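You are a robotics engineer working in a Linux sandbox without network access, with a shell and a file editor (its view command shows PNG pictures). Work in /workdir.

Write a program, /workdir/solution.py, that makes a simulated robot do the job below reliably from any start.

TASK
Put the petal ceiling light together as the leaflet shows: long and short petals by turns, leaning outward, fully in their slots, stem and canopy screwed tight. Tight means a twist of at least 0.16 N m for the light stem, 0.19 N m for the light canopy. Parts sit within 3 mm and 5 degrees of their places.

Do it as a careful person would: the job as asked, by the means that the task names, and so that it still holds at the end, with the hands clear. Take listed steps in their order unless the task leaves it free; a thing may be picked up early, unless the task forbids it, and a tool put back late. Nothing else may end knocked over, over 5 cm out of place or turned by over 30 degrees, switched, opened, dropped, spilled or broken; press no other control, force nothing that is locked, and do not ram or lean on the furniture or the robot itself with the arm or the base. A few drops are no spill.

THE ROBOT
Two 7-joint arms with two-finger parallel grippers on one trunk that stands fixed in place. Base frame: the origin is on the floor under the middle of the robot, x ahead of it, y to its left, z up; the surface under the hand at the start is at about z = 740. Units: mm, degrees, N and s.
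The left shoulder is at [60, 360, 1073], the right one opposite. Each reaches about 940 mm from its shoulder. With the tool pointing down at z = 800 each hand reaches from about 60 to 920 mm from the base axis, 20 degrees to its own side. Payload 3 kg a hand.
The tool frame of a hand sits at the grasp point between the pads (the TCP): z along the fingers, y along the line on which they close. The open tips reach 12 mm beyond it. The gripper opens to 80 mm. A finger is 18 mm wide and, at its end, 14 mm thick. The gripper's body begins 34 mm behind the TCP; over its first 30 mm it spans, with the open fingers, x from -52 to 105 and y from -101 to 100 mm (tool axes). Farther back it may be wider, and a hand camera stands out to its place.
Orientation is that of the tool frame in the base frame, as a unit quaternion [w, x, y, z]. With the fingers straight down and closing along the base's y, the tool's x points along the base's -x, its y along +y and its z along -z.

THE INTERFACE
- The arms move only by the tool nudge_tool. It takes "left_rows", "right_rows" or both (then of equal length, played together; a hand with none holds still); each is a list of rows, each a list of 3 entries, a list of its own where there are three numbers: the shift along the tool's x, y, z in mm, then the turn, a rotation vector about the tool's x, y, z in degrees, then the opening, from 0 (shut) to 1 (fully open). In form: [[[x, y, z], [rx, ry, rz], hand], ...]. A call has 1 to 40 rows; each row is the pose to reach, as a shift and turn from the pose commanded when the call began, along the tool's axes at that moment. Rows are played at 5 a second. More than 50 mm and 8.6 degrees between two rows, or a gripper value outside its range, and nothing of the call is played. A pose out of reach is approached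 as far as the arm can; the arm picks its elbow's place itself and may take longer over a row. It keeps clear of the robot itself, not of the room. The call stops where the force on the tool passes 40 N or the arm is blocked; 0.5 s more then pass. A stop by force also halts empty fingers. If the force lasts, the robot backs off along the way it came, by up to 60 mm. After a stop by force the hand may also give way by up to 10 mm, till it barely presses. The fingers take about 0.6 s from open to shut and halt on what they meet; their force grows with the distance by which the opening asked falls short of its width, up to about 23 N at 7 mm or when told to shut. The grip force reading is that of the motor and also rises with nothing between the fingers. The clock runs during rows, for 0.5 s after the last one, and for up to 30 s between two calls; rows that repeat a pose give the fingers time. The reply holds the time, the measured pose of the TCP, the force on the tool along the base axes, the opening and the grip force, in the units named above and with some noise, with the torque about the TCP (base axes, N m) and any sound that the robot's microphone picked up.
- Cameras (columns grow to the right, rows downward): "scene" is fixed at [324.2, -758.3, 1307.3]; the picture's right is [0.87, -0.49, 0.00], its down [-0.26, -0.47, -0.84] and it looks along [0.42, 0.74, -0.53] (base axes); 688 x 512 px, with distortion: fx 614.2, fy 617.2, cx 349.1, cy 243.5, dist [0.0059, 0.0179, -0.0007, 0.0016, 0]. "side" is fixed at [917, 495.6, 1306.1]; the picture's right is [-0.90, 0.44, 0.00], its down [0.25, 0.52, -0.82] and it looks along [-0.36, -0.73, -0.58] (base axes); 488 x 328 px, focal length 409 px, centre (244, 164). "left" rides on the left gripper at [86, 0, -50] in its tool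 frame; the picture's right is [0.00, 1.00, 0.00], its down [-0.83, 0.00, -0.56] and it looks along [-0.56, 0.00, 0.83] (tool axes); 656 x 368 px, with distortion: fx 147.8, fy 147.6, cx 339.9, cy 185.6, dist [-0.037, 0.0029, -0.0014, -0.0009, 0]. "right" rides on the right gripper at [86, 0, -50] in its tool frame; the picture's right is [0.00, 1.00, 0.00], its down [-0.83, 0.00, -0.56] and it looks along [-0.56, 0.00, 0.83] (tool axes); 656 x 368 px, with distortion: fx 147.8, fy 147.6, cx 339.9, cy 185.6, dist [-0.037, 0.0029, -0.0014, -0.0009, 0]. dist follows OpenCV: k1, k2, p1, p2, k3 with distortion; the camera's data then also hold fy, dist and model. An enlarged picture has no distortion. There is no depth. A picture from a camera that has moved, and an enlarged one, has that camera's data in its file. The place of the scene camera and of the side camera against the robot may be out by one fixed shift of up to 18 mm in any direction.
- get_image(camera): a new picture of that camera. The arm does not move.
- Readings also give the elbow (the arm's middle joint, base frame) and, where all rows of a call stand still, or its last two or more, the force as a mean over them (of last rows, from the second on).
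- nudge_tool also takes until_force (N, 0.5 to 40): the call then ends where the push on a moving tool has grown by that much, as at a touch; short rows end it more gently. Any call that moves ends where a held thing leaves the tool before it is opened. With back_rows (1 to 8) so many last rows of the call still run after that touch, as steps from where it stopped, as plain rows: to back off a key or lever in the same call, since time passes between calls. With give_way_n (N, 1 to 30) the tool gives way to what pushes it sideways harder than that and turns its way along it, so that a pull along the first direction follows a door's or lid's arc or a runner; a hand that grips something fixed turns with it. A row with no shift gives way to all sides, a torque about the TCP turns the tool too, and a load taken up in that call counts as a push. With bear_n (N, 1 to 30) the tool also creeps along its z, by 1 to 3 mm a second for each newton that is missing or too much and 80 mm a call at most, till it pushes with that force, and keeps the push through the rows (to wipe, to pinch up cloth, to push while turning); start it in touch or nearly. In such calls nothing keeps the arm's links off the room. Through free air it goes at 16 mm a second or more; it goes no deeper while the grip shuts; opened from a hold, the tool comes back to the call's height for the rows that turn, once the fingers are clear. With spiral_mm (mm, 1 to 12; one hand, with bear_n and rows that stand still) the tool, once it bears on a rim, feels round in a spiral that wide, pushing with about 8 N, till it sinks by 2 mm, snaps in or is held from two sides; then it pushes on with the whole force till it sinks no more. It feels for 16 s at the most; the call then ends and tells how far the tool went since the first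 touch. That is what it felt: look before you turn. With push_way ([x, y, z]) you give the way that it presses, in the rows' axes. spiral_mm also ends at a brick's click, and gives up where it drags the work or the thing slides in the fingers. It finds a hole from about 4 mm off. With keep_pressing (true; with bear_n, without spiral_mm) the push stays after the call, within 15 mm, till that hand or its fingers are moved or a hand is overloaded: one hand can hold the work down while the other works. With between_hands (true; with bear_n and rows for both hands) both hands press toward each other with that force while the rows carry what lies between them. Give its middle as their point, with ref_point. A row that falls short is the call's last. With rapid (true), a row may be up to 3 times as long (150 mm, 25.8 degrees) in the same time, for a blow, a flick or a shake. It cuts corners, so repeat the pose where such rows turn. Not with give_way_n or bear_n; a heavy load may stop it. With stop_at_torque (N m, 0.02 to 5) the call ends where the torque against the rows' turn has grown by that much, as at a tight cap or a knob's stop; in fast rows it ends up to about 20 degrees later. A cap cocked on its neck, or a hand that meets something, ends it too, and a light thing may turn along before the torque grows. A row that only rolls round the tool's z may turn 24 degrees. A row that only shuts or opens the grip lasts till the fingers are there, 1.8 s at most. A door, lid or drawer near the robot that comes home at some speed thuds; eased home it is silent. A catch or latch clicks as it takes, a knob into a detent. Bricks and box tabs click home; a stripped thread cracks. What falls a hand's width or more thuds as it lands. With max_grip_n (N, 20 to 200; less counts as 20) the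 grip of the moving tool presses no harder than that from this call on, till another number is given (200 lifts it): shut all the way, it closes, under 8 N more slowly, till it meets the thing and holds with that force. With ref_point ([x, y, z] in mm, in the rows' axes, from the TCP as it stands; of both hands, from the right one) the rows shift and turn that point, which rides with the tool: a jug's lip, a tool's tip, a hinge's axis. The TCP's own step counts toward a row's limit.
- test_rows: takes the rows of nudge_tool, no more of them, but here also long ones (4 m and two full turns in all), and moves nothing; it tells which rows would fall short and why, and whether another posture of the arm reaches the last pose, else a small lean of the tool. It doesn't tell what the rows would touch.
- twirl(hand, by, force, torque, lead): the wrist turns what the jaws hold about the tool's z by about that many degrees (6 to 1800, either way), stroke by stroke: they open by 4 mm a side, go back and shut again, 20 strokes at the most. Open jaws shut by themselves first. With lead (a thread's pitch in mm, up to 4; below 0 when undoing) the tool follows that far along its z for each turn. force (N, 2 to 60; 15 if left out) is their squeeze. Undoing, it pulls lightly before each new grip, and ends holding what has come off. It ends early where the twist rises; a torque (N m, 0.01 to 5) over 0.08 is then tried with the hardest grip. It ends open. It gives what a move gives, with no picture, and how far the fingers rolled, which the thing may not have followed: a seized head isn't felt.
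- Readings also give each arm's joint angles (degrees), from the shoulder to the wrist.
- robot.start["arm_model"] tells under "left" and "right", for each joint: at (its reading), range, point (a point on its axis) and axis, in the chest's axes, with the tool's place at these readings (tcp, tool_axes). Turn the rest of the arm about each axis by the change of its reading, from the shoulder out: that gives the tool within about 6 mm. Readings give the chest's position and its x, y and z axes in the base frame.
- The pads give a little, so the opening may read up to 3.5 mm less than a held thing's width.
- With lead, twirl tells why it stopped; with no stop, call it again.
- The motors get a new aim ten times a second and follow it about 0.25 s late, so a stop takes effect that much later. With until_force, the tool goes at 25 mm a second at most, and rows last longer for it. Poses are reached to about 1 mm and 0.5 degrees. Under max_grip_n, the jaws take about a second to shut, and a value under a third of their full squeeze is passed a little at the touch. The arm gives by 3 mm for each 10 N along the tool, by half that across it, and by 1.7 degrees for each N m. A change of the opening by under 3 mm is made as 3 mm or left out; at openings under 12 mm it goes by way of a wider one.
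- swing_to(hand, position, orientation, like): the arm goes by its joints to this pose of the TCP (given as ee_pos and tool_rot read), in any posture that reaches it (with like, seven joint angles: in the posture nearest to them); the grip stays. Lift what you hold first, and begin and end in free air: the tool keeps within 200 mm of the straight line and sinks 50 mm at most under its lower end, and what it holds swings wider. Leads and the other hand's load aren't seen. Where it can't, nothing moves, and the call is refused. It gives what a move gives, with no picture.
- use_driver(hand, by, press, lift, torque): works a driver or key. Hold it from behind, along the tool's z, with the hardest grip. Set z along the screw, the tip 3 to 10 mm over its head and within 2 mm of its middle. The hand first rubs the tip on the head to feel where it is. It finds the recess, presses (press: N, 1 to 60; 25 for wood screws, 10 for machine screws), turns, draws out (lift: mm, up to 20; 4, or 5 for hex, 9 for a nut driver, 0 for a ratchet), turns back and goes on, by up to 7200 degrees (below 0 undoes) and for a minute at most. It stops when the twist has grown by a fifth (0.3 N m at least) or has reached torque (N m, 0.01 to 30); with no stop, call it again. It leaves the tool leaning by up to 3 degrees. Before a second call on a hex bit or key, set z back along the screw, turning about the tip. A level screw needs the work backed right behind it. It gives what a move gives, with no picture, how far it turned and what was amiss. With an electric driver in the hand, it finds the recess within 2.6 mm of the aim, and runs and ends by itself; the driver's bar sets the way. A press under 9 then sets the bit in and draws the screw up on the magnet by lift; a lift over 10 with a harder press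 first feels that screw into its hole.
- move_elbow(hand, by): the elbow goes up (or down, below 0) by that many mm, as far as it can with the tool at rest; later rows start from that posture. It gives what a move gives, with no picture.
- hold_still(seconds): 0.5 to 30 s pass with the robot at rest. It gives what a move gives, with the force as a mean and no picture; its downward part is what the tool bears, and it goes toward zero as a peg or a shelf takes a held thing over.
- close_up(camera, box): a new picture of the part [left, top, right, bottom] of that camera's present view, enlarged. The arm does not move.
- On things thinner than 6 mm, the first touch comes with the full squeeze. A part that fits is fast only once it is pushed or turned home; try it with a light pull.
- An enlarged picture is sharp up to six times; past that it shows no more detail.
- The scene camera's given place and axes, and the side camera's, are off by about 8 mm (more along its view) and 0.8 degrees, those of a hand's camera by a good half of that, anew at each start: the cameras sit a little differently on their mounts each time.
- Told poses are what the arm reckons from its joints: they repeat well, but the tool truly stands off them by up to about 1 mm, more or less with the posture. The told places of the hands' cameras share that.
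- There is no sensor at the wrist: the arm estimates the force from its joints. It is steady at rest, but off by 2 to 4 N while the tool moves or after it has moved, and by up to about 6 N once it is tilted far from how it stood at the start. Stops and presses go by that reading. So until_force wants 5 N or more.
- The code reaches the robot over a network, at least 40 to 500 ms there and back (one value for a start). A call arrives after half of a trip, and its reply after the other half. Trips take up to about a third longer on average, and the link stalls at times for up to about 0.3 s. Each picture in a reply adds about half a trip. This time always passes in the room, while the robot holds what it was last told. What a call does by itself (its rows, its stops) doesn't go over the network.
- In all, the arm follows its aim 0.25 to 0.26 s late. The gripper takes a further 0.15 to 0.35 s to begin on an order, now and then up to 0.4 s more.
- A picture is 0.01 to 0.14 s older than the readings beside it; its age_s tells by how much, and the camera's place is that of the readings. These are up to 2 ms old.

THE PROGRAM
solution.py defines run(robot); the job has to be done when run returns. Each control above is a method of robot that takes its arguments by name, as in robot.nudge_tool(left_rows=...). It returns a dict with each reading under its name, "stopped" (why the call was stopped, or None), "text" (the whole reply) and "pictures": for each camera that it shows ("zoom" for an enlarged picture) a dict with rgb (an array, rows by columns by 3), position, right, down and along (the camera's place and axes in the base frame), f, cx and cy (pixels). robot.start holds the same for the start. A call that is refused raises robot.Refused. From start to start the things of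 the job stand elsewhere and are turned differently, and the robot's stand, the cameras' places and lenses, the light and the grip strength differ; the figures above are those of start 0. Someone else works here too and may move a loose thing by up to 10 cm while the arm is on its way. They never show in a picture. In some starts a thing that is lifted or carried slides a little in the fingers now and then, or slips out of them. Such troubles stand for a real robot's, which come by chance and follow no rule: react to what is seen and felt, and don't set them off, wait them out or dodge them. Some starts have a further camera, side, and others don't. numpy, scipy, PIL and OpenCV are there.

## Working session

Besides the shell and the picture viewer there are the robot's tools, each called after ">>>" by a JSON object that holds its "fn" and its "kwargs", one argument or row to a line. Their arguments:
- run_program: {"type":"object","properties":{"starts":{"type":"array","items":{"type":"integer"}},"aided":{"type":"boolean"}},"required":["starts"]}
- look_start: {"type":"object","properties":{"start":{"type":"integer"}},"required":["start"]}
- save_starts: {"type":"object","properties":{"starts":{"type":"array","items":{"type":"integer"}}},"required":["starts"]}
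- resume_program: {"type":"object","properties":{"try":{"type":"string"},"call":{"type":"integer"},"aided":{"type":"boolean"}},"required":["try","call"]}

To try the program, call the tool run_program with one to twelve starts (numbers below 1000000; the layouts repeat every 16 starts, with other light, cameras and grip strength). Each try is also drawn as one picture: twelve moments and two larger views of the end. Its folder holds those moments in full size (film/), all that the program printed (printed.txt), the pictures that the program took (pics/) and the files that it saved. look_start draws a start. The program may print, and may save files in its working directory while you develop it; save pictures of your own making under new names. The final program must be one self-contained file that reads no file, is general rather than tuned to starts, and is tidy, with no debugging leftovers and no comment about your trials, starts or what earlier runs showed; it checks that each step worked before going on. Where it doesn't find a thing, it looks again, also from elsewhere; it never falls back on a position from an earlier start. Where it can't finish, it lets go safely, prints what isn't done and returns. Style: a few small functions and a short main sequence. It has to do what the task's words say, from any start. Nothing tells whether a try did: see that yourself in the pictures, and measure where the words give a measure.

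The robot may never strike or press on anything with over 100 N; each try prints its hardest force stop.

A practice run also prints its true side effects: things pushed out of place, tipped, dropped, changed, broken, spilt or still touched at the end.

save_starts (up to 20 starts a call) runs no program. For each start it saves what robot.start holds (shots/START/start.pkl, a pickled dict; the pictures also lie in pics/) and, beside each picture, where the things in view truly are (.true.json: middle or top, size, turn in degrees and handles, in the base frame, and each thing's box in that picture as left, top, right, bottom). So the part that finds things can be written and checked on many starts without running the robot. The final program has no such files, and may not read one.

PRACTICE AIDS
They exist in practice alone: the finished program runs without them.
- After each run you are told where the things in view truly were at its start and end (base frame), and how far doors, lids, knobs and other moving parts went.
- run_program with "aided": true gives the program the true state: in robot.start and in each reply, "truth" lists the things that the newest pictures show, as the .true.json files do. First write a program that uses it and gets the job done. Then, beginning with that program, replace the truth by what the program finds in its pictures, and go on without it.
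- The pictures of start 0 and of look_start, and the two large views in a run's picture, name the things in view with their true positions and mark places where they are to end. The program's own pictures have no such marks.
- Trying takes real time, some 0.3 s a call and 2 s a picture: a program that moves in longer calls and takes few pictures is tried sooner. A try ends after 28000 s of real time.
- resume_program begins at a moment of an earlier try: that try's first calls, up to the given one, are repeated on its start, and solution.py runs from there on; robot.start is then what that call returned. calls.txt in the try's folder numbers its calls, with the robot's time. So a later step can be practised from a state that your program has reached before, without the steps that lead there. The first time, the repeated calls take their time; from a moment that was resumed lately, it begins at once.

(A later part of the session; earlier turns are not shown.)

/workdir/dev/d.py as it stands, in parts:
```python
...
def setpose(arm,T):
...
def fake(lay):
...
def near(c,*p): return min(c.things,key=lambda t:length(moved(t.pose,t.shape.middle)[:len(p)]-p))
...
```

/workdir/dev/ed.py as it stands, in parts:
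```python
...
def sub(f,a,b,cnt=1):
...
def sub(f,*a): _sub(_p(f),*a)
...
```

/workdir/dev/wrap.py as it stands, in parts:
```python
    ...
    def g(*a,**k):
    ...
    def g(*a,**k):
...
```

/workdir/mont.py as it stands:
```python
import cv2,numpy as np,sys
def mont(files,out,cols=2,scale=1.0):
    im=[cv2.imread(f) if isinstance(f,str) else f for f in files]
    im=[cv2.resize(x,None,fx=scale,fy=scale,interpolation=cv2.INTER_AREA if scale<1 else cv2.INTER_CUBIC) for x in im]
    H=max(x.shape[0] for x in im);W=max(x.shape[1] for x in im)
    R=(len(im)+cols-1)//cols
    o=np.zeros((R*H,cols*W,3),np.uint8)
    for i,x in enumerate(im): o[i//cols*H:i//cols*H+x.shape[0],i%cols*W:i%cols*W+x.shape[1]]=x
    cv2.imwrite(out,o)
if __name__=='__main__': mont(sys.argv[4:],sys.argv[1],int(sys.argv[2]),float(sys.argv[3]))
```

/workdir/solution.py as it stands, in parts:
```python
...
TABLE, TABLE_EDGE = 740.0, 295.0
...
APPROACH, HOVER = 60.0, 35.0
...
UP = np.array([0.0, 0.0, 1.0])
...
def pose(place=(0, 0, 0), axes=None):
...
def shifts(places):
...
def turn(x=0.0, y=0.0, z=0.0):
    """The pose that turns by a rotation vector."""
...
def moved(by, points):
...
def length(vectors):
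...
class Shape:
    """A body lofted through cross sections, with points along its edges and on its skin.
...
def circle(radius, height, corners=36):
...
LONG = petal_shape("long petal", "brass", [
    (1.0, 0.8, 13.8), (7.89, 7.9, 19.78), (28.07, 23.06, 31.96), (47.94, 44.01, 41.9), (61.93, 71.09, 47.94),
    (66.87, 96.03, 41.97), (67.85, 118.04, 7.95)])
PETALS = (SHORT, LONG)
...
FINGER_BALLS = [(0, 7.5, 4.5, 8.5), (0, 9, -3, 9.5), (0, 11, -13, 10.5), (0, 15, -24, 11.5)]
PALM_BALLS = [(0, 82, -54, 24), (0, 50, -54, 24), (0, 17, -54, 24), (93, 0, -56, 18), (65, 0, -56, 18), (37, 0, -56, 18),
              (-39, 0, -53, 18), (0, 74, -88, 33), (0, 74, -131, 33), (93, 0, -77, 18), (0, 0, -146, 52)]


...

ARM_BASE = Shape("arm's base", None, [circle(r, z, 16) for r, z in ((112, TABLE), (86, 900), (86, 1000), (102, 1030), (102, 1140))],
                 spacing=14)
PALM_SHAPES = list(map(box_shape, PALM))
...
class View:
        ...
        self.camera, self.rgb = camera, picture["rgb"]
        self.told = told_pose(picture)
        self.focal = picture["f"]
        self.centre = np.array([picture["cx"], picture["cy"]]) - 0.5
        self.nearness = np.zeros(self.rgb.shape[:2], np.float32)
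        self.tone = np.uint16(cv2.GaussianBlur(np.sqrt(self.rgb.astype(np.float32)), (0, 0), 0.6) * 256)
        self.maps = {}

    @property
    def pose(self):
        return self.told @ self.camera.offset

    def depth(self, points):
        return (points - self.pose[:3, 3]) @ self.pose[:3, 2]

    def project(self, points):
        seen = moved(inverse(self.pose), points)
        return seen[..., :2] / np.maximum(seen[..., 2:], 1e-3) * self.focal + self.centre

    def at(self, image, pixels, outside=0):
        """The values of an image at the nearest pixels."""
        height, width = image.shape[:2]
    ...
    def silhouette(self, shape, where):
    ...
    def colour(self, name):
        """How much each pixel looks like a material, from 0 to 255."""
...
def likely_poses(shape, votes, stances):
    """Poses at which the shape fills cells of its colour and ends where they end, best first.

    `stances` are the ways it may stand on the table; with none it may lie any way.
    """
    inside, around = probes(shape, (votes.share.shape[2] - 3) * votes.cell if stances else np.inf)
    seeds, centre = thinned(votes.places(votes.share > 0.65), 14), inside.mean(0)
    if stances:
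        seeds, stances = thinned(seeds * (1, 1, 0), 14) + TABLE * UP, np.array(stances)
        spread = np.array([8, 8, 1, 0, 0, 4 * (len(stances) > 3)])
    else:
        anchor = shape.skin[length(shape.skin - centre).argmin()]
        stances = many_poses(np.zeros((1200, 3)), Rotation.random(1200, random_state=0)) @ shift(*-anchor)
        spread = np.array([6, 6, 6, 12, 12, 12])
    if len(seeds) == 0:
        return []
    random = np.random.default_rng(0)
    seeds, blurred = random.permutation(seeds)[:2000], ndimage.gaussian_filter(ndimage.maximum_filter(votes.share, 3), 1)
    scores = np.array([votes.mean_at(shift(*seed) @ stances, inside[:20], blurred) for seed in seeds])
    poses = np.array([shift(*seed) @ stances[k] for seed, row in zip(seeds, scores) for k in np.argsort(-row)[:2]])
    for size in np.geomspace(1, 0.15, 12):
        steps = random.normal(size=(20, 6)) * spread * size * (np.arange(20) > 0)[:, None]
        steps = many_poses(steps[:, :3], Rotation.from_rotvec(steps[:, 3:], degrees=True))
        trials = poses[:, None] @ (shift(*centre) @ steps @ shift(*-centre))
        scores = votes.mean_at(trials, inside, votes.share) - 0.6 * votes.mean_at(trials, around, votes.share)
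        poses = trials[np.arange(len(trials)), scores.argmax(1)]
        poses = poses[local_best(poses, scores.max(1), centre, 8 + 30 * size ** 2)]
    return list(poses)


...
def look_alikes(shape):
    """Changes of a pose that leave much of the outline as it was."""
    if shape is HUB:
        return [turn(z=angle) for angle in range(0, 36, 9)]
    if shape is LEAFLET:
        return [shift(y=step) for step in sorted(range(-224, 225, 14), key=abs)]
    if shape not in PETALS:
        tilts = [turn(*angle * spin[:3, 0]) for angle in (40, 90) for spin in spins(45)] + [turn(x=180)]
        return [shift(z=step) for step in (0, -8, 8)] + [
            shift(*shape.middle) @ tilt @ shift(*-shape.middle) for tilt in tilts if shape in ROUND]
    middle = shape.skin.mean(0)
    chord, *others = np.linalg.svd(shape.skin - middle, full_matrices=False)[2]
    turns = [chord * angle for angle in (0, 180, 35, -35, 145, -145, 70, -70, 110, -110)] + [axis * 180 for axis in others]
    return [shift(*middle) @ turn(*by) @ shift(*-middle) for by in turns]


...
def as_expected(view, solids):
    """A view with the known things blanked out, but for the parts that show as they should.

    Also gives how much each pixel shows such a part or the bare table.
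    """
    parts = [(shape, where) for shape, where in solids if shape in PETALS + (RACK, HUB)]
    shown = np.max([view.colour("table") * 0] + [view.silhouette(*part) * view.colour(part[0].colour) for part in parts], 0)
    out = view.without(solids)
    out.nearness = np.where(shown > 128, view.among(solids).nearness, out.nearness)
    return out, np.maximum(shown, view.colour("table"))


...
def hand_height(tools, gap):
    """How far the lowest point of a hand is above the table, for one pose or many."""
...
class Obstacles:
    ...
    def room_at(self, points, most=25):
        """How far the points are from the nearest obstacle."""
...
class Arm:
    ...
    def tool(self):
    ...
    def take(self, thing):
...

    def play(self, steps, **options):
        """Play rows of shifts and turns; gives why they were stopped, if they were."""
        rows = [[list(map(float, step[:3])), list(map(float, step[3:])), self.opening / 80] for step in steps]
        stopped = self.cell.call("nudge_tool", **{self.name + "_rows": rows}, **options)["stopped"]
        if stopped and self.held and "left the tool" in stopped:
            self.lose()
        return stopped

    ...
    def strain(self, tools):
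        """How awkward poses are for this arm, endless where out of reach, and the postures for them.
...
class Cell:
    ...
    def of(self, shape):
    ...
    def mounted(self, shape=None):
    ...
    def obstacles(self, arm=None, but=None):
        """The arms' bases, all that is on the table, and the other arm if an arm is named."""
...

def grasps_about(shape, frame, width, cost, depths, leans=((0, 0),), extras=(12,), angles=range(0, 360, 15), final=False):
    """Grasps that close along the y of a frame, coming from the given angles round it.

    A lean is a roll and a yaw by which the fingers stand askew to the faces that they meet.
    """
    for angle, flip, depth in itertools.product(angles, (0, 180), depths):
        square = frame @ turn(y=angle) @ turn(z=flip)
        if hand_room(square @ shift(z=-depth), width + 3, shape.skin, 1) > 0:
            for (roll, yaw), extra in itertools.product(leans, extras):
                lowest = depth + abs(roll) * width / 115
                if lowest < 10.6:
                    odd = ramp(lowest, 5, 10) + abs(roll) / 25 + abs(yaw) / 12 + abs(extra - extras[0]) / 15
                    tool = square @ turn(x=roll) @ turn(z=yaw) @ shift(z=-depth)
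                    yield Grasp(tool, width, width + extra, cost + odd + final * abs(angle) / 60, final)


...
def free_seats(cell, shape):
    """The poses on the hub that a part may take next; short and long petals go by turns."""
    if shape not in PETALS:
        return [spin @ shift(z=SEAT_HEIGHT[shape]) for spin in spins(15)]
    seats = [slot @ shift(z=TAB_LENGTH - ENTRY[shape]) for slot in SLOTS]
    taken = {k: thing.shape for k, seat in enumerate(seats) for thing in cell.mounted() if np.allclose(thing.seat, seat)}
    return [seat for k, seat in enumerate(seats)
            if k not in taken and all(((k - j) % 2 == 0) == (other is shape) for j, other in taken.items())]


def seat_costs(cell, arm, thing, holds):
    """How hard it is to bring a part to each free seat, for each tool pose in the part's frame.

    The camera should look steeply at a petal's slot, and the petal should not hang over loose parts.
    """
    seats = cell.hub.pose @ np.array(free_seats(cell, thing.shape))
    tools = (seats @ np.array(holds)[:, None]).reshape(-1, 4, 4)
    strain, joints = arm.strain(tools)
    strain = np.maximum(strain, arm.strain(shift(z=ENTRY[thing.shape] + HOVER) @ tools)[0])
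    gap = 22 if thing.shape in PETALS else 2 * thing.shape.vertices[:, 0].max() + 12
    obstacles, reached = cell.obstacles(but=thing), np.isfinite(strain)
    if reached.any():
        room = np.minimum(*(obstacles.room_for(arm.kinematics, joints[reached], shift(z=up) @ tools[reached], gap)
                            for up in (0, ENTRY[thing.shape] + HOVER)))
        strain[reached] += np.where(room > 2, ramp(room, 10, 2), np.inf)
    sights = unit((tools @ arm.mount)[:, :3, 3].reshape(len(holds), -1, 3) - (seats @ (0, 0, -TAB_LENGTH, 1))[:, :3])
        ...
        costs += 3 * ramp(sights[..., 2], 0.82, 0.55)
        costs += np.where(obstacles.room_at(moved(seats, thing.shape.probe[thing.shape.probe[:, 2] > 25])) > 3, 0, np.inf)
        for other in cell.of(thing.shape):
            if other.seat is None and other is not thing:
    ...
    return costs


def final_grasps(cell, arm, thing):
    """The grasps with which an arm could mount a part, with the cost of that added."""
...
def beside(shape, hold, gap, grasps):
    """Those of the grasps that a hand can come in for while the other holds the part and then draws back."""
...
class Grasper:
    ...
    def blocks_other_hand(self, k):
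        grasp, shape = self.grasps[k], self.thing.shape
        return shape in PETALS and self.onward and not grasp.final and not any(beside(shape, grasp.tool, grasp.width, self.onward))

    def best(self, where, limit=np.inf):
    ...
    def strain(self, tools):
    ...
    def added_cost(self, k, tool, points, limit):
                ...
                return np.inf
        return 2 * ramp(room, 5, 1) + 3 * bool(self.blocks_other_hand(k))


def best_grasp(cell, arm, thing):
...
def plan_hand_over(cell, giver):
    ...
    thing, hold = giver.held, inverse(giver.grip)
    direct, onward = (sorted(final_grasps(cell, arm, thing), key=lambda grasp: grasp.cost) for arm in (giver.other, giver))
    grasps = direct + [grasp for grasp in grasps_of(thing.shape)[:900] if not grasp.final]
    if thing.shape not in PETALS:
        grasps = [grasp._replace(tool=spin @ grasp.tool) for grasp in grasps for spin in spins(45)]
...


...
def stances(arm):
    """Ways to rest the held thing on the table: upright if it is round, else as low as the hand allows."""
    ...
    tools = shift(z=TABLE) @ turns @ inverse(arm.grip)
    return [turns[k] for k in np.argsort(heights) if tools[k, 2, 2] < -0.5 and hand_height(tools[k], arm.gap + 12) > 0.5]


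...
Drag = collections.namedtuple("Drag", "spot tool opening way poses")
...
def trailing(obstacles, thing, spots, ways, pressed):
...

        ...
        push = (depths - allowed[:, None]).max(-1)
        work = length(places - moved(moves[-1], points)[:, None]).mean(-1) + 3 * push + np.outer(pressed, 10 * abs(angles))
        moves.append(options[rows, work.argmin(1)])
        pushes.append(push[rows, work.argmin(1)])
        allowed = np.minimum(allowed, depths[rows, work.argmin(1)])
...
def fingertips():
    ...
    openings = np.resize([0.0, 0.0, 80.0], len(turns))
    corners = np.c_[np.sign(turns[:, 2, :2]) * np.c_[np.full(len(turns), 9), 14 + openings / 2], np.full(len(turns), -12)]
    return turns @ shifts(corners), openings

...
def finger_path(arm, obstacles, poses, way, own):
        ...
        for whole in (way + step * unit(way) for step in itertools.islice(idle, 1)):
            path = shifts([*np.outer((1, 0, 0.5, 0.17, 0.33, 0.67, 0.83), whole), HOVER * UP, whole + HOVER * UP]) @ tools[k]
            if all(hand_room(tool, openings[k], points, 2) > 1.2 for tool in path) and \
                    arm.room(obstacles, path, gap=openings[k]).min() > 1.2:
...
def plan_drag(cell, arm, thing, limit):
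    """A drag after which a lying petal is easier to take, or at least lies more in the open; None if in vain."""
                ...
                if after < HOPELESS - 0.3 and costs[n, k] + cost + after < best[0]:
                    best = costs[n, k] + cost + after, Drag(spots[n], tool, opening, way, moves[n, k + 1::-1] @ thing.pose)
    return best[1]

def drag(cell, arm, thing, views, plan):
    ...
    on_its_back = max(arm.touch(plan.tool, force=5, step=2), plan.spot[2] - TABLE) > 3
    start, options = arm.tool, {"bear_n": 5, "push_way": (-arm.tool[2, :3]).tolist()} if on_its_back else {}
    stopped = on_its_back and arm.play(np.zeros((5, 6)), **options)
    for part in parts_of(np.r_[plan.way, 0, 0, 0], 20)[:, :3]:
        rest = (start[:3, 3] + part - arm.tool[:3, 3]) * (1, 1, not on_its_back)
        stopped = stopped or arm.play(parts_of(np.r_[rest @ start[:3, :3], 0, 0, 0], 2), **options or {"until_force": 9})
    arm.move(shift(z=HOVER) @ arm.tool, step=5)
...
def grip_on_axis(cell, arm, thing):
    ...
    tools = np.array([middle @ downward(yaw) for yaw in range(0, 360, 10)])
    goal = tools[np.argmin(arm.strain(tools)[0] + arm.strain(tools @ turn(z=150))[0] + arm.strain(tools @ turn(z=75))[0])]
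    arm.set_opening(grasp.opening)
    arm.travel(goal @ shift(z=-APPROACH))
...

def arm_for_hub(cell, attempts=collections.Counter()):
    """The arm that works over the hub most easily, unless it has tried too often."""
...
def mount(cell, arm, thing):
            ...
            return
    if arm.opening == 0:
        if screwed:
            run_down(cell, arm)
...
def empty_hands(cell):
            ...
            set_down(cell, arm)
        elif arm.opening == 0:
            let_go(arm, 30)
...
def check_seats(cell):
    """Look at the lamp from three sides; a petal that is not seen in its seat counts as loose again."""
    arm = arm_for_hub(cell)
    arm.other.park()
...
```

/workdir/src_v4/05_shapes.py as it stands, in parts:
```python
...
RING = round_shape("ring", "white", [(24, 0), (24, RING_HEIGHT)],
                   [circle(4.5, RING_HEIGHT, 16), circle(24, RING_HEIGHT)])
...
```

```bash
cd /workdir && cat dev/wrap.py && cat dev/ed.py && cat ev.sh lg.sh && cat dev/d.py
```

```text
# ======== DEV WRAPPER
import time as _t, pickle as _p, traceback as _tb, os as _os
np.set_printoptions(precision=1,suppress=True,linewidth=200)
_log=open('log.txt','w',buffering=1); _S={'n':0,'cell':None,'pic':0,'truth':{}, 'tr':[]}
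_os.makedirs('o',exist_ok=True); _os.makedirs('st',exist_ok=True)
def L(*a): print(f'[{_S["n"]} {_S["cell"].readings["time"]:.0f}s]',*a,file=_log)
def _wrap(owner,name,after=None,before=None):
    f=getattr(owner,name) if owner else globals()[name]
    def g(*a,**k):
        st=before(*a,**k) if before else None
        r=f(*a,**k)
        if after: after(r,st,*a,**k)
        return r
    if owner: setattr(owner,name,g)
    else: globals()[name]=g
def _nm(t): return f'{t.shape.name}{moved(t.pose,t.shape.middle).round().astype(int)}'
def _terr(t):
    T=_S['cell'].readings.get('truth')
    if not T: return ''
    c=moved(t.pose,t.shape.middle); w=t.shape.name.split()[0]; T=[np.array(x['centre'])-c for x in T if w in x['name']]
    return f' truth{min(T,key=length)}' if T else ' truth?'
def _call(r,st,cell,control,**k):
    _S['n']+=1
    if r.get('stopped') and control!='close_up' and 'as much as was asked' not in r['stopped']: L('  stop',control,[x for x in k if x.endswith('rows')],r['stopped'][:110])
    ex=[l for l in r['text'].split('\n') if l.startswith(('sound','fingers rolled','strokes')) or 'heard' in l or 'microphone' in l]
    if ex: L('  note',control,*ex)
_wrap(Cell,'call',_call)
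def _pre(cell,robot):
    _S['cell']=cell; _S['res']=None
    if robot.start.get('time',1)>0:
        f=open('/workdir/dev/resume.txt').read().strip(); _S['res']=_p.load(open(f,'rb')); robot.start=_p.load(open(_os.path.dirname(f)+'/start.pkl','rb'))
    _p.dump(dict(robot.start),open('st/start.pkl','wb'))
def _ci(r,st,cell,robot):
    d=_S['res']
    if d:
        N={s.name:s for s,*_ in SOUGHT}; _S['n']=d['n']; _S['skip']=1; cell.call('hold_still',seconds=.5)
        for n,P,seat in d['things']: t=Thing(N[n],P); t.seat=seat; cell.things.append(t)
        cell.clutter=d['clutter']; cell.surveys=1
        for a,(o,c) in zip(cell.arms,d['cams']): a.camera.offset,a.camera.table_colour,a.camera.learnt=o,c,True; a.opening=min(80,a.gap)
_wrap(Cell,'__init__',_ci,_pre)
def _dump(cell,*a):
    _p.dump(dict(n=_S['n'],things=[(t.shape.name,t.pose,t.seat) for t in cell.things],clutter=cell.clutter.astype(np.float32),cams=[(a.camera.offset,a.camera.table_colour) for a in cell.arms]),open(f'st/{_S["n"]}.pkl','wb'))
_ts=take_stock
def take_stock(cell):
    if _S.pop('skip',0): return
    t=_t.process_time(); _ts(cell); L('stock',f'cpu{_t.process_time()-t:.0f}',*[f'{s.name}:{len(cell.of(s))}' for s,*_ in SOUGHT],'clutter',len(cell.clutter)); L('   ',*[_nm(t) for t in cell.things if t.shape in PARTS and t.seat is None])
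def _tinit(self,*a):
    Exception.__init__(self,*a); L('TROUBLE',type(self).__name__,*a,'@',' '.join(f.name for f in _tb.extract_stack()[-9:-1] if f.name not in('g','run','_run','<module>'))); _S['tr'].append(f'{_S["n"]}:{a[0][:60]}')
    if 'falls short' in a[0]:
        m=next(x for x in _S['cell'].arms if x.name in a[0]); g=m.shunned[-1]; L('   short',g[:3,3],g[:3,2],twist(inverse(m.tool)@g),m.joints,m.kinematics.solve(g)[0][0],[l for l in _S['cell'].readings['text'].split('\n') if not l.startswith(('left_','right_','time','chest'))])
    c=_S['cell']; _p.dump(dict(things=[(t.shape.name,t.pose,t.seat) for t in c.things],clutter=c.clutter.astype(np.float32),readings={k:v for k,v in c.readings.items() if k not in('pictures',)},arms=[(c.things.index(a.held) if a.held in c.things else None,a.grip,a.opening,a.shunned,a.camera.offset,a.camera.table_colour) for a in c.arms],goal=_S.get('goal')),open(f'st/T{_S["n"]}.pkl','wb'))
    if len(_S['tr'])>13: raise KeyError('too many')
Trouble.__init__=_tinit
_wrap(Arm,'travel',None,lambda a,g:_S.update(goal=g))
def _overlay(r,st,cell,thing,views,*a,**k):
    where,sup=r; _S['sup']=sup
    if len(views)>3 or not views: return
    if sup<.62: _p.dump(dict(shape=thing.shape.name,guess=thing.pose,where=where,sup=sup,solids=[(s.name,P) for s,P in cell.solids(but=thing)],views=[(v.rgb,v.told,v.focal,v.centre,v.nearness.astype(np.float16),v.camera.offset,v.camera.table_colour) for v in views]),open(f'st/F{_S["n"]}.pkl','wb'))
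    ims=[]
    for v in views:
        im=v.rgb[...,::-1].copy(); v=v.among(cell.solids(but=thing))
        for u in v.project(outline(v,thing.shape,where)[0]): cv2.circle(im,tuple((u*16).astype(int)),10,(255,255,0),-1,cv2.LINE_AA,4)
        ims.append(cv2.resize(im,(int(im.shape[1]*400/im.shape[0]),400)))
    im=np.hstack(ims); cv2.putText(im,f'{_S["n"]} {sup:.2f}',(4,18),0,.6,(0,255,255),2); cv2.imwrite(f'o/{_S["n"]:04d}_{thing.shape.name[:2]}.jpg',im)
_wrap(Cell,'refit',_overlay)
def _d(t,P): return twist(inverse(P@shift(*t.shape.middle))@t.pose@shift(*t.shape.middle))
_wrap(None,'locate',lambda r,P,c,t,v:L('  locate',_nm(t),_d(t,P),f's{_S["sup"]:.2f}'+_terr(t)),lambda c,t,v:t.pose)
_wrap(None,'look_at_held',lambda r,P,c,a,v=None:L('  held',a.name,len(v or []),r,_d(a.held,P),f's{_S["sup"]:.2f} gap{a.gap}'+_terr(a.held)),lambda c,a,v=None:a.held.pose)
_wrap(None,'learn_camera',lambda r,s,c,a,v:L('camera',a.name,twist(a.camera.offset).round(2).tolist(),twist(c.hub.pose),_terr(c.hub)))
_wrap(None,'install',lambda r,s,c,sh:L('done',[(s.name[:2],len(c.mounted(s))) for s in PARTS],f'cpu{_t.process_time():.0f}'),lambda c,sh:(_dump(c),L('INSTALL',sh.name),_S.update(k=_S.get('k',0)+1),1/(_S['k']<50)))
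_wrap(None,'choose',lambda r,s,c,sh:L(' chose',r[0].__name__,_nm(r[2]),r[1].name))
def _g(g,P): T=P@g.tool; return f"{'F' if g.final else ''}w{g.width:.0f}/{g.opening:.0f}@{g.tool[2,3]:.0f} tilt{np.degrees(np.arccos(-T[2,2])):.0f} c{g.cost:.1f}"
_wrap(None,'best_grasp',lambda r,s,c,a,t:r[1] and _tb.extract_stack()[-3].name=='pick' and L(' grasp',_g(r[1],t.pose),f'{r[0]:.1f}'))
_wrap(None,'plan_hand_over',lambda r,s,c,a:L(' meet',_g(r[0],r[1]),r[1][:3,3],'giver',(r[1]@inverse(a.grip))[:3,2],'taker',(r[1]@r[0].tool)[:3,2]))
_wrap(Arm,'take',lambda r,s,a,t:L('  closed',a.name,a.gap,a.cell.readings[a.name+'_contact_force']))
_wrap(Arm,'touch',lambda r,s,a,goal,**k:L('  touch left',twist(inverse(goal)@a.tool)[:3],a.cell.readings[a.name+'_contact_force']))
_wrap(None,'line_up',lambda r,s,c,a,seat:(_S.update(seat=seat),L('  lined',*off_seat(c,a.held,seat))))
_wrap(None,'insert',lambda r,s,c,a:L(' inserted',*off_seat(c,a.held,_S['seat']),twist(_S['seat'])[5].round()))
_wrap(None,'set_down',None,lambda c,a:L(' set_down',_nm(a.held)))
def _yaws(c):
    T=c.readings.get('truth') or []
    return ' '.join(f"{x['name'].split()[-1][:3]}{x.get('yaw',0):.0f}" for x in T if any(k in x['name'] for k in('hub','stem','canopy')))
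_wrap(None,'locate_hub',lambda r,P,c,a,v=():L('  locate hub',twist(inverse(P)@c.hub.pose)[[0,1,5]],f'yaw{twist(c.hub.pose)[5]:.1f} s{_S["sup"]:.2f}',(_yaws(c),a.cell.readings[a.name+'_torque'][2],a.cell.readings[a.name+'_contact_force']) if len(c.mounted())>10 else ''),lambda c,a,v=():c.hub.pose)
_wrap(None,'hub_follows',lambda r,s,c,a,*k:L('  hub_follows',r,twist(inverse(s)@c.hub.pose),a.tool[:3,3],a.cell.readings[a.name+'_torque']),lambda c,a,*k:c.hub.pose)
_wrap(None,'seat_under',lambda r,s,c,t,u:r is not None and L('  seat',u,*off_seat(c,t,r)))
_wrap(None,'plan_drag',lambda r,s,c,a,t,lim:L(' plan_drag',a.name,_nm(t),f'{lim:.1f}',t.pose[2,:3].round(2).tolist(),*([r.way[:2],'open',r.opening,'at',r.spot,r.tool[:3,2],'swing',twist(r.poses[0]@inverse(t.pose))[5].round()] if r else [None])))
_wrap(Arm,'unwind',lambda r,j,a:L(' UNWIND',a.name,j,a.joints),lambda a:a.joints)
_wrap(None,'drag',lambda r,P,c,a,t,*k:L('  dragged',moved(t.pose,t.shape.middle)-moved(P,t.shape.middle),twist(t.pose@inverse(P))[3:].round(),f's{_S["sup"]:.2f}'+_terr(t)),lambda c,a,t,*k:t.pose)
def _guard(name):
    f=globals()[name]
    def g(*a,**k):
        try: return f(*a,**k)
        except (ValueError,IndexError): L('TROUBLE BUG',_tb.format_exc()); _S['tr'].append(f'{_S["n"]}:BUG'); raise
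    globals()[name]=g
for _n in('install','take_stock','empty_hands','check_seats'): _guard(_n)
def _chk(r,st,c,t,v,*a,**k):
    if 'check_seats' in [f.name for f in _tb.extract_stack()[-4:]] and t.seat is not None: L('  check',t.shape.name,*off_seat(c,Thing(t.shape,r[0]),t.seat),f's{r[1]:.2f}')
_wrap(Cell,'refit',_chk)
if _os.path.exists('/workdir/dev/extra.py'): exec(open('/workdir/dev/extra.py').read())
_run=run
def run(robot):
    try: _run(robot)
    except Exception: L(_tb.format_exc()); print(_tb.format_exc()[-(300 if len(_S['tr'])<14 else 12):])
    c=_S['cell']; print(f'calls {_S["n"]} t{c.readings["time"]:.0f} cpu{_t.process_time():.0f} mem{__import__("resource").getrusage(0).ru_maxrss//1000}',[len(c.mounted(s)) for s in PARTS],[x.replace('the ','')[:44] for x in _S['tr'][:12]])
import re
def sub(f,a,b,cnt=1):
    f='/workdir/'+f; s=open(f).read(); assert a in s,(f,a[:60]); open(f,'w').write(s.replace(a,b) if cnt==0 else s.replace(a,b,cnt))
def fn(f,name,new):
    """replace def name (top-level or method) by new text"""
    f='/workdir/'+f; s=open(f).read(); m=re.search(r'^( *)def '+name+r'\(',s,re.M); assert m,(f,name); ind=m.group(1)
    e=re.search(r'\n\n+(?= {0,%d}[^ \n])'%len(ind),s[m.start():]); end=m.start()+e.start() if e else len(s.rstrip('\n'))
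    if not new.strip(): 
        s=s[:m.start()]+s[end:].lstrip('\n')
    else: s=s[:m.start()]+new.strip('\n')+s[end:]
    open(f,'w').write(s)
_sub,_fn=sub,fn
def _p(f): return f if '/' in f else f'src/{f}.py'
def sub(f,*a): _sub(_p(f),*a)
def fn(f,*a): _fn(_p(f),*a)
#!/bin/sh
# ev.sh run from to pattern [width]
awk -F'[][ ]' -v a=$2 -v b=$3 '{n=$2+0; if(n>=a && n<=b) print}' runs/$1*/log.txt | grep -E "${4:-TROUBLE|plan_drag|dragged|set_down|UNWIND| grasp|stop }" | sed -E 's/ [0-9]+s\]/]/; s/ petal//g; s/([0-9]\.[0-9])[0-9]{3,}/\1/g; s/  +/ /g; s/\[ /[/g; s/truth/T/; s/ @ .*//; s/stopped in row/row/' | cut -c1-${5:-175}
#!/bin/sh
# lg.sh run from to [pattern to drop]
awk -F'[][ ]' -v a=$2 -v b=$3 '{n=$2+0; if(n>=a && n<=b) print}' runs/$1*/log.txt | grep -v "${4:-locate hub}" | sed -E 's/ [0-9]+s\]/]/; s/ petal//g; s/([0-9]\.[0-9])[0-9]{3,}/\1/g; s/  +/ /g; s/\[ /[/g; s/truth/T/' | cut -c1-${5:-135}
import sys,glob,pickle,time; sys.path.insert(0,'/workdir')
for _f in sorted(glob.glob('/workdir/src/*.py')): exec(compile(open(_f).read(),_f,'exec'))
from mont import mont
np.set_printoptions(precision=2,suppress=True,linewidth=160)
def show(view,things,sc=1,crop=None):
    im=cv2.resize(view.rgb[...,::-1],None,fx=sc,fy=sc,interpolation=cv2.INTER_CUBIC)
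    for s,w in things:
        for u in view.project(outline(view,s,w)[0]): cv2.circle(im,tuple(((u+.5)*sc*16-8).astype(int)),8 if sc<2 else 12,(255,255,0),-1,cv2.LINE_AA,4)
    return im
def load(s):
    L=pickle.load(open(f'/workdir/data/s{s}.pkl','rb')); tr=L[-1]; cams={h:Camera(h) for h in HANDS}
    t=[t for t in tr if 'hub' in t['name']][0]
    for h in HANDS:
        cams[h].learn_table_colour([View(cams[h],p) for p in L[:-1] if p['cam']==h and p['tag']=='survey'])
        H=calibrate(cams[h],shift(*t['centre'][:2],740)@turn(z=t['yaw']),[View(cams[h],p) for p in L[:-1] if p['cam']==h and p['tag']=='hub'],(7,7,5,4,3,2,1,.6,.6)); load.hub[h]=H; load.hv[h]=[View(cams[h],p) for p in L[:-1] if p['cam']==h and p['tag']=='hub']
    return [View(cams[p['cam']],p).among(hand_solids(p['tools'][p['cam']],p['gaps'][p['cam']])[:3]) for p in L[:-1] if p['tag']=='survey'],tr,H
load.hub={}; load.hv={}
NAMES={s.name:s for s in(HUB,RACK,BOARD,LEAFLET,CANOPY,RING,STEM,SHORT,LONG)}
class Fake:
    class Refused(Exception): pass
    def __init__(s,lay): s.start=pickle.load(open(f'/workdir/shots/{lay}/start.pkl','rb'))
def setpose(arm,T):
    q=Rotation.from_matrix(T[:3,:3]).as_quat(); r=arm.cell.readings; r[arm.name+'_ee_pos']=T[:3,3]; r[arm.name+'_tool_rot']=[q[3],*q[:3]]; r[arm.name+'_joint angles']=arm.kinematics.solve(T)[0][0]
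def fake(lay):
    c=Cell(Fake(lay)); K,c.clutter=pickle.load(open(f'/workdir/data/k{lay+16}.pkl','rb')); c.things=[Thing(NAMES[n],P) for n,P in K]
    for a in c.arms: setpose(a,shift(310,570*a.side,1090)@downward())
    return c
def gdesc(g,P):
    T=P@g.tool; return f"{'F' if g.final else ''}w{g.width:.0f}/{g.opening:.0f}@{g.tool[2,3]:.0f} tilt{np.degrees(np.arccos(-T[2,2])):.0f} c{g.cost:.1f}"
def state(run,n):
    d=glob.glob(f'/workdir/runs/{run}*/st')[0]; f=Fake(0); f.start=pickle.load(open(d+'/start.pkl','rb')); c=Cell(f); S=pickle.load(open(f'{d}/{n}.pkl','rb'))
    for nm,P,seat in S['things']: t=Thing(NAMES[nm],P); t.seat=seat; c.things.append(t)
    c.clutter=S['clutter'].astype(float)
    for a in c.arms: setpose(a,shift(310,570*a.side,1090)@downward())
    return c
def near(c,*p): return min(c.things,key=lambda t:length(moved(t.pose,t.shape.middle)[:len(p)]-p))
import json
def pic(run,n):
    d=glob.glob(f'/workdir/runs/{run}*')[0]; calls=[int(l.split()[0]) for l in open(d+'/calls.txt') if 'close_up' in l]
    F=sorted(glob.glob(d+'/pics/*_zoom.json'),key=lambda f:int(f.split('/')[-1].split('_')[0])); f=F[calls.index(n)]
    p=json.load(open(f)); p['rgb']=cv2.imread(f[:-4]+'png')[...,::-1].copy(); return p
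def last_state(run,n):
    return state(run,max(k for k in (int(f.split('/')[-1][:-4]) for f in glob.glob(f'/workdir/runs/{run}*/st/[0-9]*.pkl')) if k<=n))
def at_pic(run,n,hand):
    c=last_state(run,n); a=c.arms[HANDS.index(hand)]; setpose(a,told_pose(pic(run,n))@inverse(a.mount)); return c,a
def trouble(run,n):
    d=glob.glob(f'/workdir/runs/{run}*/st')[0]; f=Fake(0); f.start=pickle.load(open(d+'/start.pkl','rb')); c=Cell(f); S=pickle.load(open(f'{d}/T{n}.pkl','rb'))
    for nm,P,seat in S['things']: t=Thing(NAMES[nm],P); t.seat=seat; c.things.append(t)
    c.clutter=S['clutter'].astype(float); c.readings.update(S['readings'])
    for a,(h,a.grip,a.opening,a.shunned,a.camera.offset,a.camera.table_colour) in zip(c.arms,S['arms']): a.held=None if h is None else c.things[h]
    return c,S['goal']
def fitcase(run,n):
    S=pickle.load(open(glob.glob(f'/workdir/runs/{run}*/st/F{n}.pkl')[0],'rb')); N=dict(NAMES,post=POST,**{FOOT.name:FOOT}); V=[]
    for rgb,T,f,c,nn,o,tc in S['views']:
        cam=Camera('x'); cam.offset,cam.table_colour=o,tc; v=View(cam,dict(rgb=rgb,position=T[:3,3],right=T[:3,0],down=T[:3,1],along=T[:3,2],f=f,cx=c[0]+.5,cy=c[1]+.5)); v.nearness=nn.astype(np.float32); V.append(v.among([(N[n],P) for n,P in S['solids']]))
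    return N[S['shape']],S['guess'],V,S
def survey_of(run,last):
    """views of the 18 pictures up to a call"""
    d=glob.glob(f'/workdir/runs/{run}*')[0]; calls=[int(l.split()[0]) for l in open(d+'/calls.txt') if 'close_up' in l and int(l.split()[0])<=last][-18:]
    c=last_state(run,last); S=pickle.load(open(sorted(glob.glob(d+'/st/[0-9]*.pkl'))[0],'rb')); V=[]
    for a,(a.camera.offset,a.camera.table_colour) in zip(c.arms,S['cams']): pass
    for k,n in enumerate(calls):
        a=c.arms[k//9]; v=View(a.camera,pic(run,n)); V.append(v.among(hand_solids(v.told@inverse(a.mount),30)[:3]))
    return c,V
```

```bash
cd /workdir/dev && cat > p.py <<'EOF'
from ed import *
sub('05_shapes','''PALM_BALLS = [(0, 82, -54, 24), (0, 50, -54, 24), (0, 17, -54, 24), (93, 0, -56, 18), (65, 0, -56, 18), (37, 0, -56, 18),
              (-39, 0, -53, 18), (0, 74, -88, 33), (0, 74, -131, 33), (93, 0, -77, 18), (0, 0, -146, 52)]''',
'''PALM_BALLS = [(0, 82, -54, 24), (0, 50, -54, 24), (0, 17, -54, 24), (93, 0, -56, 18), (65, 0, -56, 18),
              (37, 0, -56, 18), (-39, 0, -53, 18), (0, 74, -88, 33), (0, 74, -131, 33), (93, 0, -77, 18),
              (0, 0, -146, 52)]''')
sub('05_shapes','''ARM_BASE = Shape("arm's base", None, [circle(r, z, 16) for r, z in ((112, TABLE), (86, 900), (86, 1000), (102, 1030), (102, 1140))],
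                 spacing=14)''','''ARM_BASE = Shape("arm's base", None, [circle(r, z, 16) for r, z in (
    (112, TABLE), (86, 900), (86, 1000), (102, 1030), (102, 1140))], spacing=14)''')
sub('15_search','''    seeds, blurred = random.permutation(seeds)[:2000], ndimage.gaussian_filter(ndimage.maximum_filter(votes.share, 3), 1)
''','''    seeds = random.permutation(seeds)[:2000]
    blurred = ndimage.gaussian_filter(ndimage.maximum_filter(votes.share, 3), 1)
''')
sub('15_search','''    turns = [chord * angle for angle in (0, 180, 35, -35, 145, -145, 70, -70, 110, -110)] + [axis * 180 for axis in others]
''','''    turns = [chord * angle for angle in (0, 180, 35, -35, 145, -145, 70, -70, 110, -110)]
    turns += [axis * 180 for axis in others]
''')
sub('15_search','''    shown = np.max([view.colour("table") * 0] + [view.silhouette(*part) * view.colour(part[0].colour) for part in parts], 0)
''','''    shown = np.zeros_like(view.colour("table"))
    for shape, where in parts:
        shown = np.maximum(shown, view.silhouette(shape, where) * view.colour(shape.colour))
''')
sub('40_grasps','''def grasps_about(shape, frame, width, cost, depths, leans=((0, 0),), extras=(12,), angles=range(0, 360, 15), final=False):
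''','''def grasps_about(shape, frame, width, cost, depths, leans=((0, 0),), extras=(12,), angles=range(0, 360, 15),
                 final=False):
''')
sub('40_grasps','''    taken = {k: thing.shape for k, seat in enumerate(seats) for thing in cell.mounted() if np.allclose(thing.seat, seat)}
''','''    taken = {k: thing.shape for k, seat in enumerate(seats)
             for thing in cell.mounted() if np.allclose(thing.seat, seat)}
''')
sub('40_grasps','''        costs += np.where(obstacles.room_at(moved(seats, thing.shape.probe[thing.shape.probe[:, 2] > 25])) > 3, 0, np.inf)
''','''        blade = thing.shape.probe[thing.shape.probe[:, 2] > 25]
        costs += np.where(obstacles.room_at(moved(seats, blade)) > 3, 0, np.inf)
''')
sub('40_grasps','''        return shape in PETALS and self.onward and not grasp.final and not any(beside(shape, grasp.tool, grasp.width, self.onward))
''','''        if grasp.final or shape not in PETALS or not self.onward:
            return False
        return not any(beside(shape, grasp.tool, grasp.width, self.onward))
''')
sub('40_grasps','3 * bool(self.blocks_other_hand(k))','3 * self.blocks_other_hand(k)')
sub('45_handling','''    direct, onward = (sorted(final_grasps(cell, arm, thing), key=lambda grasp: grasp.cost) for arm in (giver.other, giver))
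''','''    direct, onward = (sorted(final_grasps(cell, arm, thing), key=lambda grasp: grasp.cost)
                      for arm in (giver.other, giver))
''')
sub('45_handling','''    return [turns[k] for k in np.argsort(heights) if tools[k, 2, 2] < -0.5 and hand_height(tools[k], arm.gap + 12) > 0.5]
''','''    possible = (tools[:, 2, 2] < -0.5) & (hand_height(tools, arm.gap + 12) > 0.5)
    return [turns[k] for k in np.argsort(heights) if possible[k]]
''')
sub('46_dragging','''        work = length(places - moved(moves[-1], points)[:, None]).mean(-1) + 3 * push + np.outer(pressed, 10 * abs(angles))
''','''        work = length(places - moved(moves[-1], points)[:, None]).mean(-1)
        work += 3 * push + np.outer(pressed, 10 * abs(angles))
''')
sub('46_dragging','''    corners = np.c_[np.sign(turns[:, 2, :2]) * np.c_[np.full(len(turns), 9), 14 + openings / 2], np.full(len(turns), -12)]
''','''    corners = [(9 * np.sign(x), (14 + opening / 2) * np.sign(y), -12)
               for (x, y), opening in zip(turns[:, 2, :2], openings)]
''')
sub('46_dragging','''            path = shifts([*np.outer((1, 0, 0.5, 0.17, 0.33, 0.67, 0.83), whole), HOVER * UP, whole + HOVER * UP]) @ tools[k]
''','''            along = np.outer((1, 0, 0.5, 0.17, 0.33, 0.67, 0.83), whole)
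            path = shifts([*along, HOVER * UP, whole + HOVER * UP]) @ tools[k]
''')
sub('46_dragging','''                    best = costs[n, k] + cost + after, Drag(spots[n], tool, opening, way, moves[n, k + 1::-1] @ thing.pose)
''','''                    poses = moves[n, k + 1::-1] @ thing.pose
                    best = costs[n, k] + cost + after, Drag(spots[n], tool, opening, way, poses)
''')
sub('46_dragging','''    start, options = arm.tool, {"bear_n": 5, "push_way": (-arm.tool[2, :3]).tolist()} if on_its_back else {}
''','''    start = arm.tool
    options = {"bear_n": 5, "push_way": (-start[2, :3]).tolist()} if on_its_back else {"until_force": 9}
''')
sub('46_dragging','''**options or {"until_force": 9})''','''**options)''')
sub('48_mounting','''    goal = tools[np.argmin(arm.strain(tools)[0] + arm.strain(tools @ turn(z=150))[0] + arm.strain(tools @ turn(z=75))[0])]
''','''    goal = tools[np.argmin(sum(arm.strain(tools @ turn(z=angle))[0] for angle in (0, 75, 150)))]
''')
sub('50_main','def arm_for_hub(cell, attempts=collections.Counter()):','def arm_for_hub(cell, attempts):')
sub('50_main','arm = arm_for_hub(cell)','arm = arm_for_hub(cell, collections.Counter())')
sub('50_main','    if arm.opening == 0:\n        if screwed','    if arm.is_shut:\n        if screwed')
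sub('50_main','elif arm.opening == 0:','elif arm.is_shut:')
sub('30_arm','''    @property
    def other(self):''','''    @property
    def is_shut(self):
        return self.opening == 0

    @property
    def other(self):''')
s=open('/workdir/src/35_looking.py').read().rstrip('\n')+'\n\n\n'; open('/workdir/src/35_looking.py','w').write(s)
EOF
python3 p.py && cd .. && ./mk.sh final && awk 'length>120 {print FNR": "$0}' solution.py; cd dev && cat > t.py <<'EOF'
from d import *
c=fake(5); t=near(c,882,158); a=c.arms[1]
t0=time.time(); print(best_grasp(c,a,t)[0]); p=plan_drag(c,a,t,np.inf); print(p and p.way, time.time()-t0)
t=c.of(LONG)[0]; g=best_grasp(c,a,t); print(g[0]); setpose(a,t.pose@g[1].tool); a.take(t); print(len(stances(a)))
EOF
python3 t.py; cd ..; ls dev/extra.py; ./mk.sh
```

```text
2197 solution.py
inf
[-5.8  -1.55  0.  ] 17.098926067352295
inf
2303 solution.pyTraceback (most recent call last):
  File "/workdir/dev/t.py", line 4, in <module>
    t=c.of(LONG)[0]; g=best_grasp(c,a,t); print(g[0]); setpose(a,t.pose@g[1].tool); a.take(t); print(len(stances(a)))
                                                                        ^^^^^^^^^
AttributeError: 'NoneType' object has no attribute 'tool'
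ls: cannot access 'dev/extra.py': No such file or directory
```

```bash
cd /workdir/dev && cat > t.py <<'EOF'
from d import *
c=fake(5)
for t in c.of(LONG)[:1]+c.of(RING):
  for a in c.arms:
    g=best_grasp(c,a,t); print(g[0])
    if g[1]: setpose(a,t.pose@g[1].tool); a.take(t); print(len(stances(a))); a.held=None
EOF
python3 t.py
```

```text
8.647066281640154
536
inf
0.2088050575524728
285
0.847521691818295
284
```

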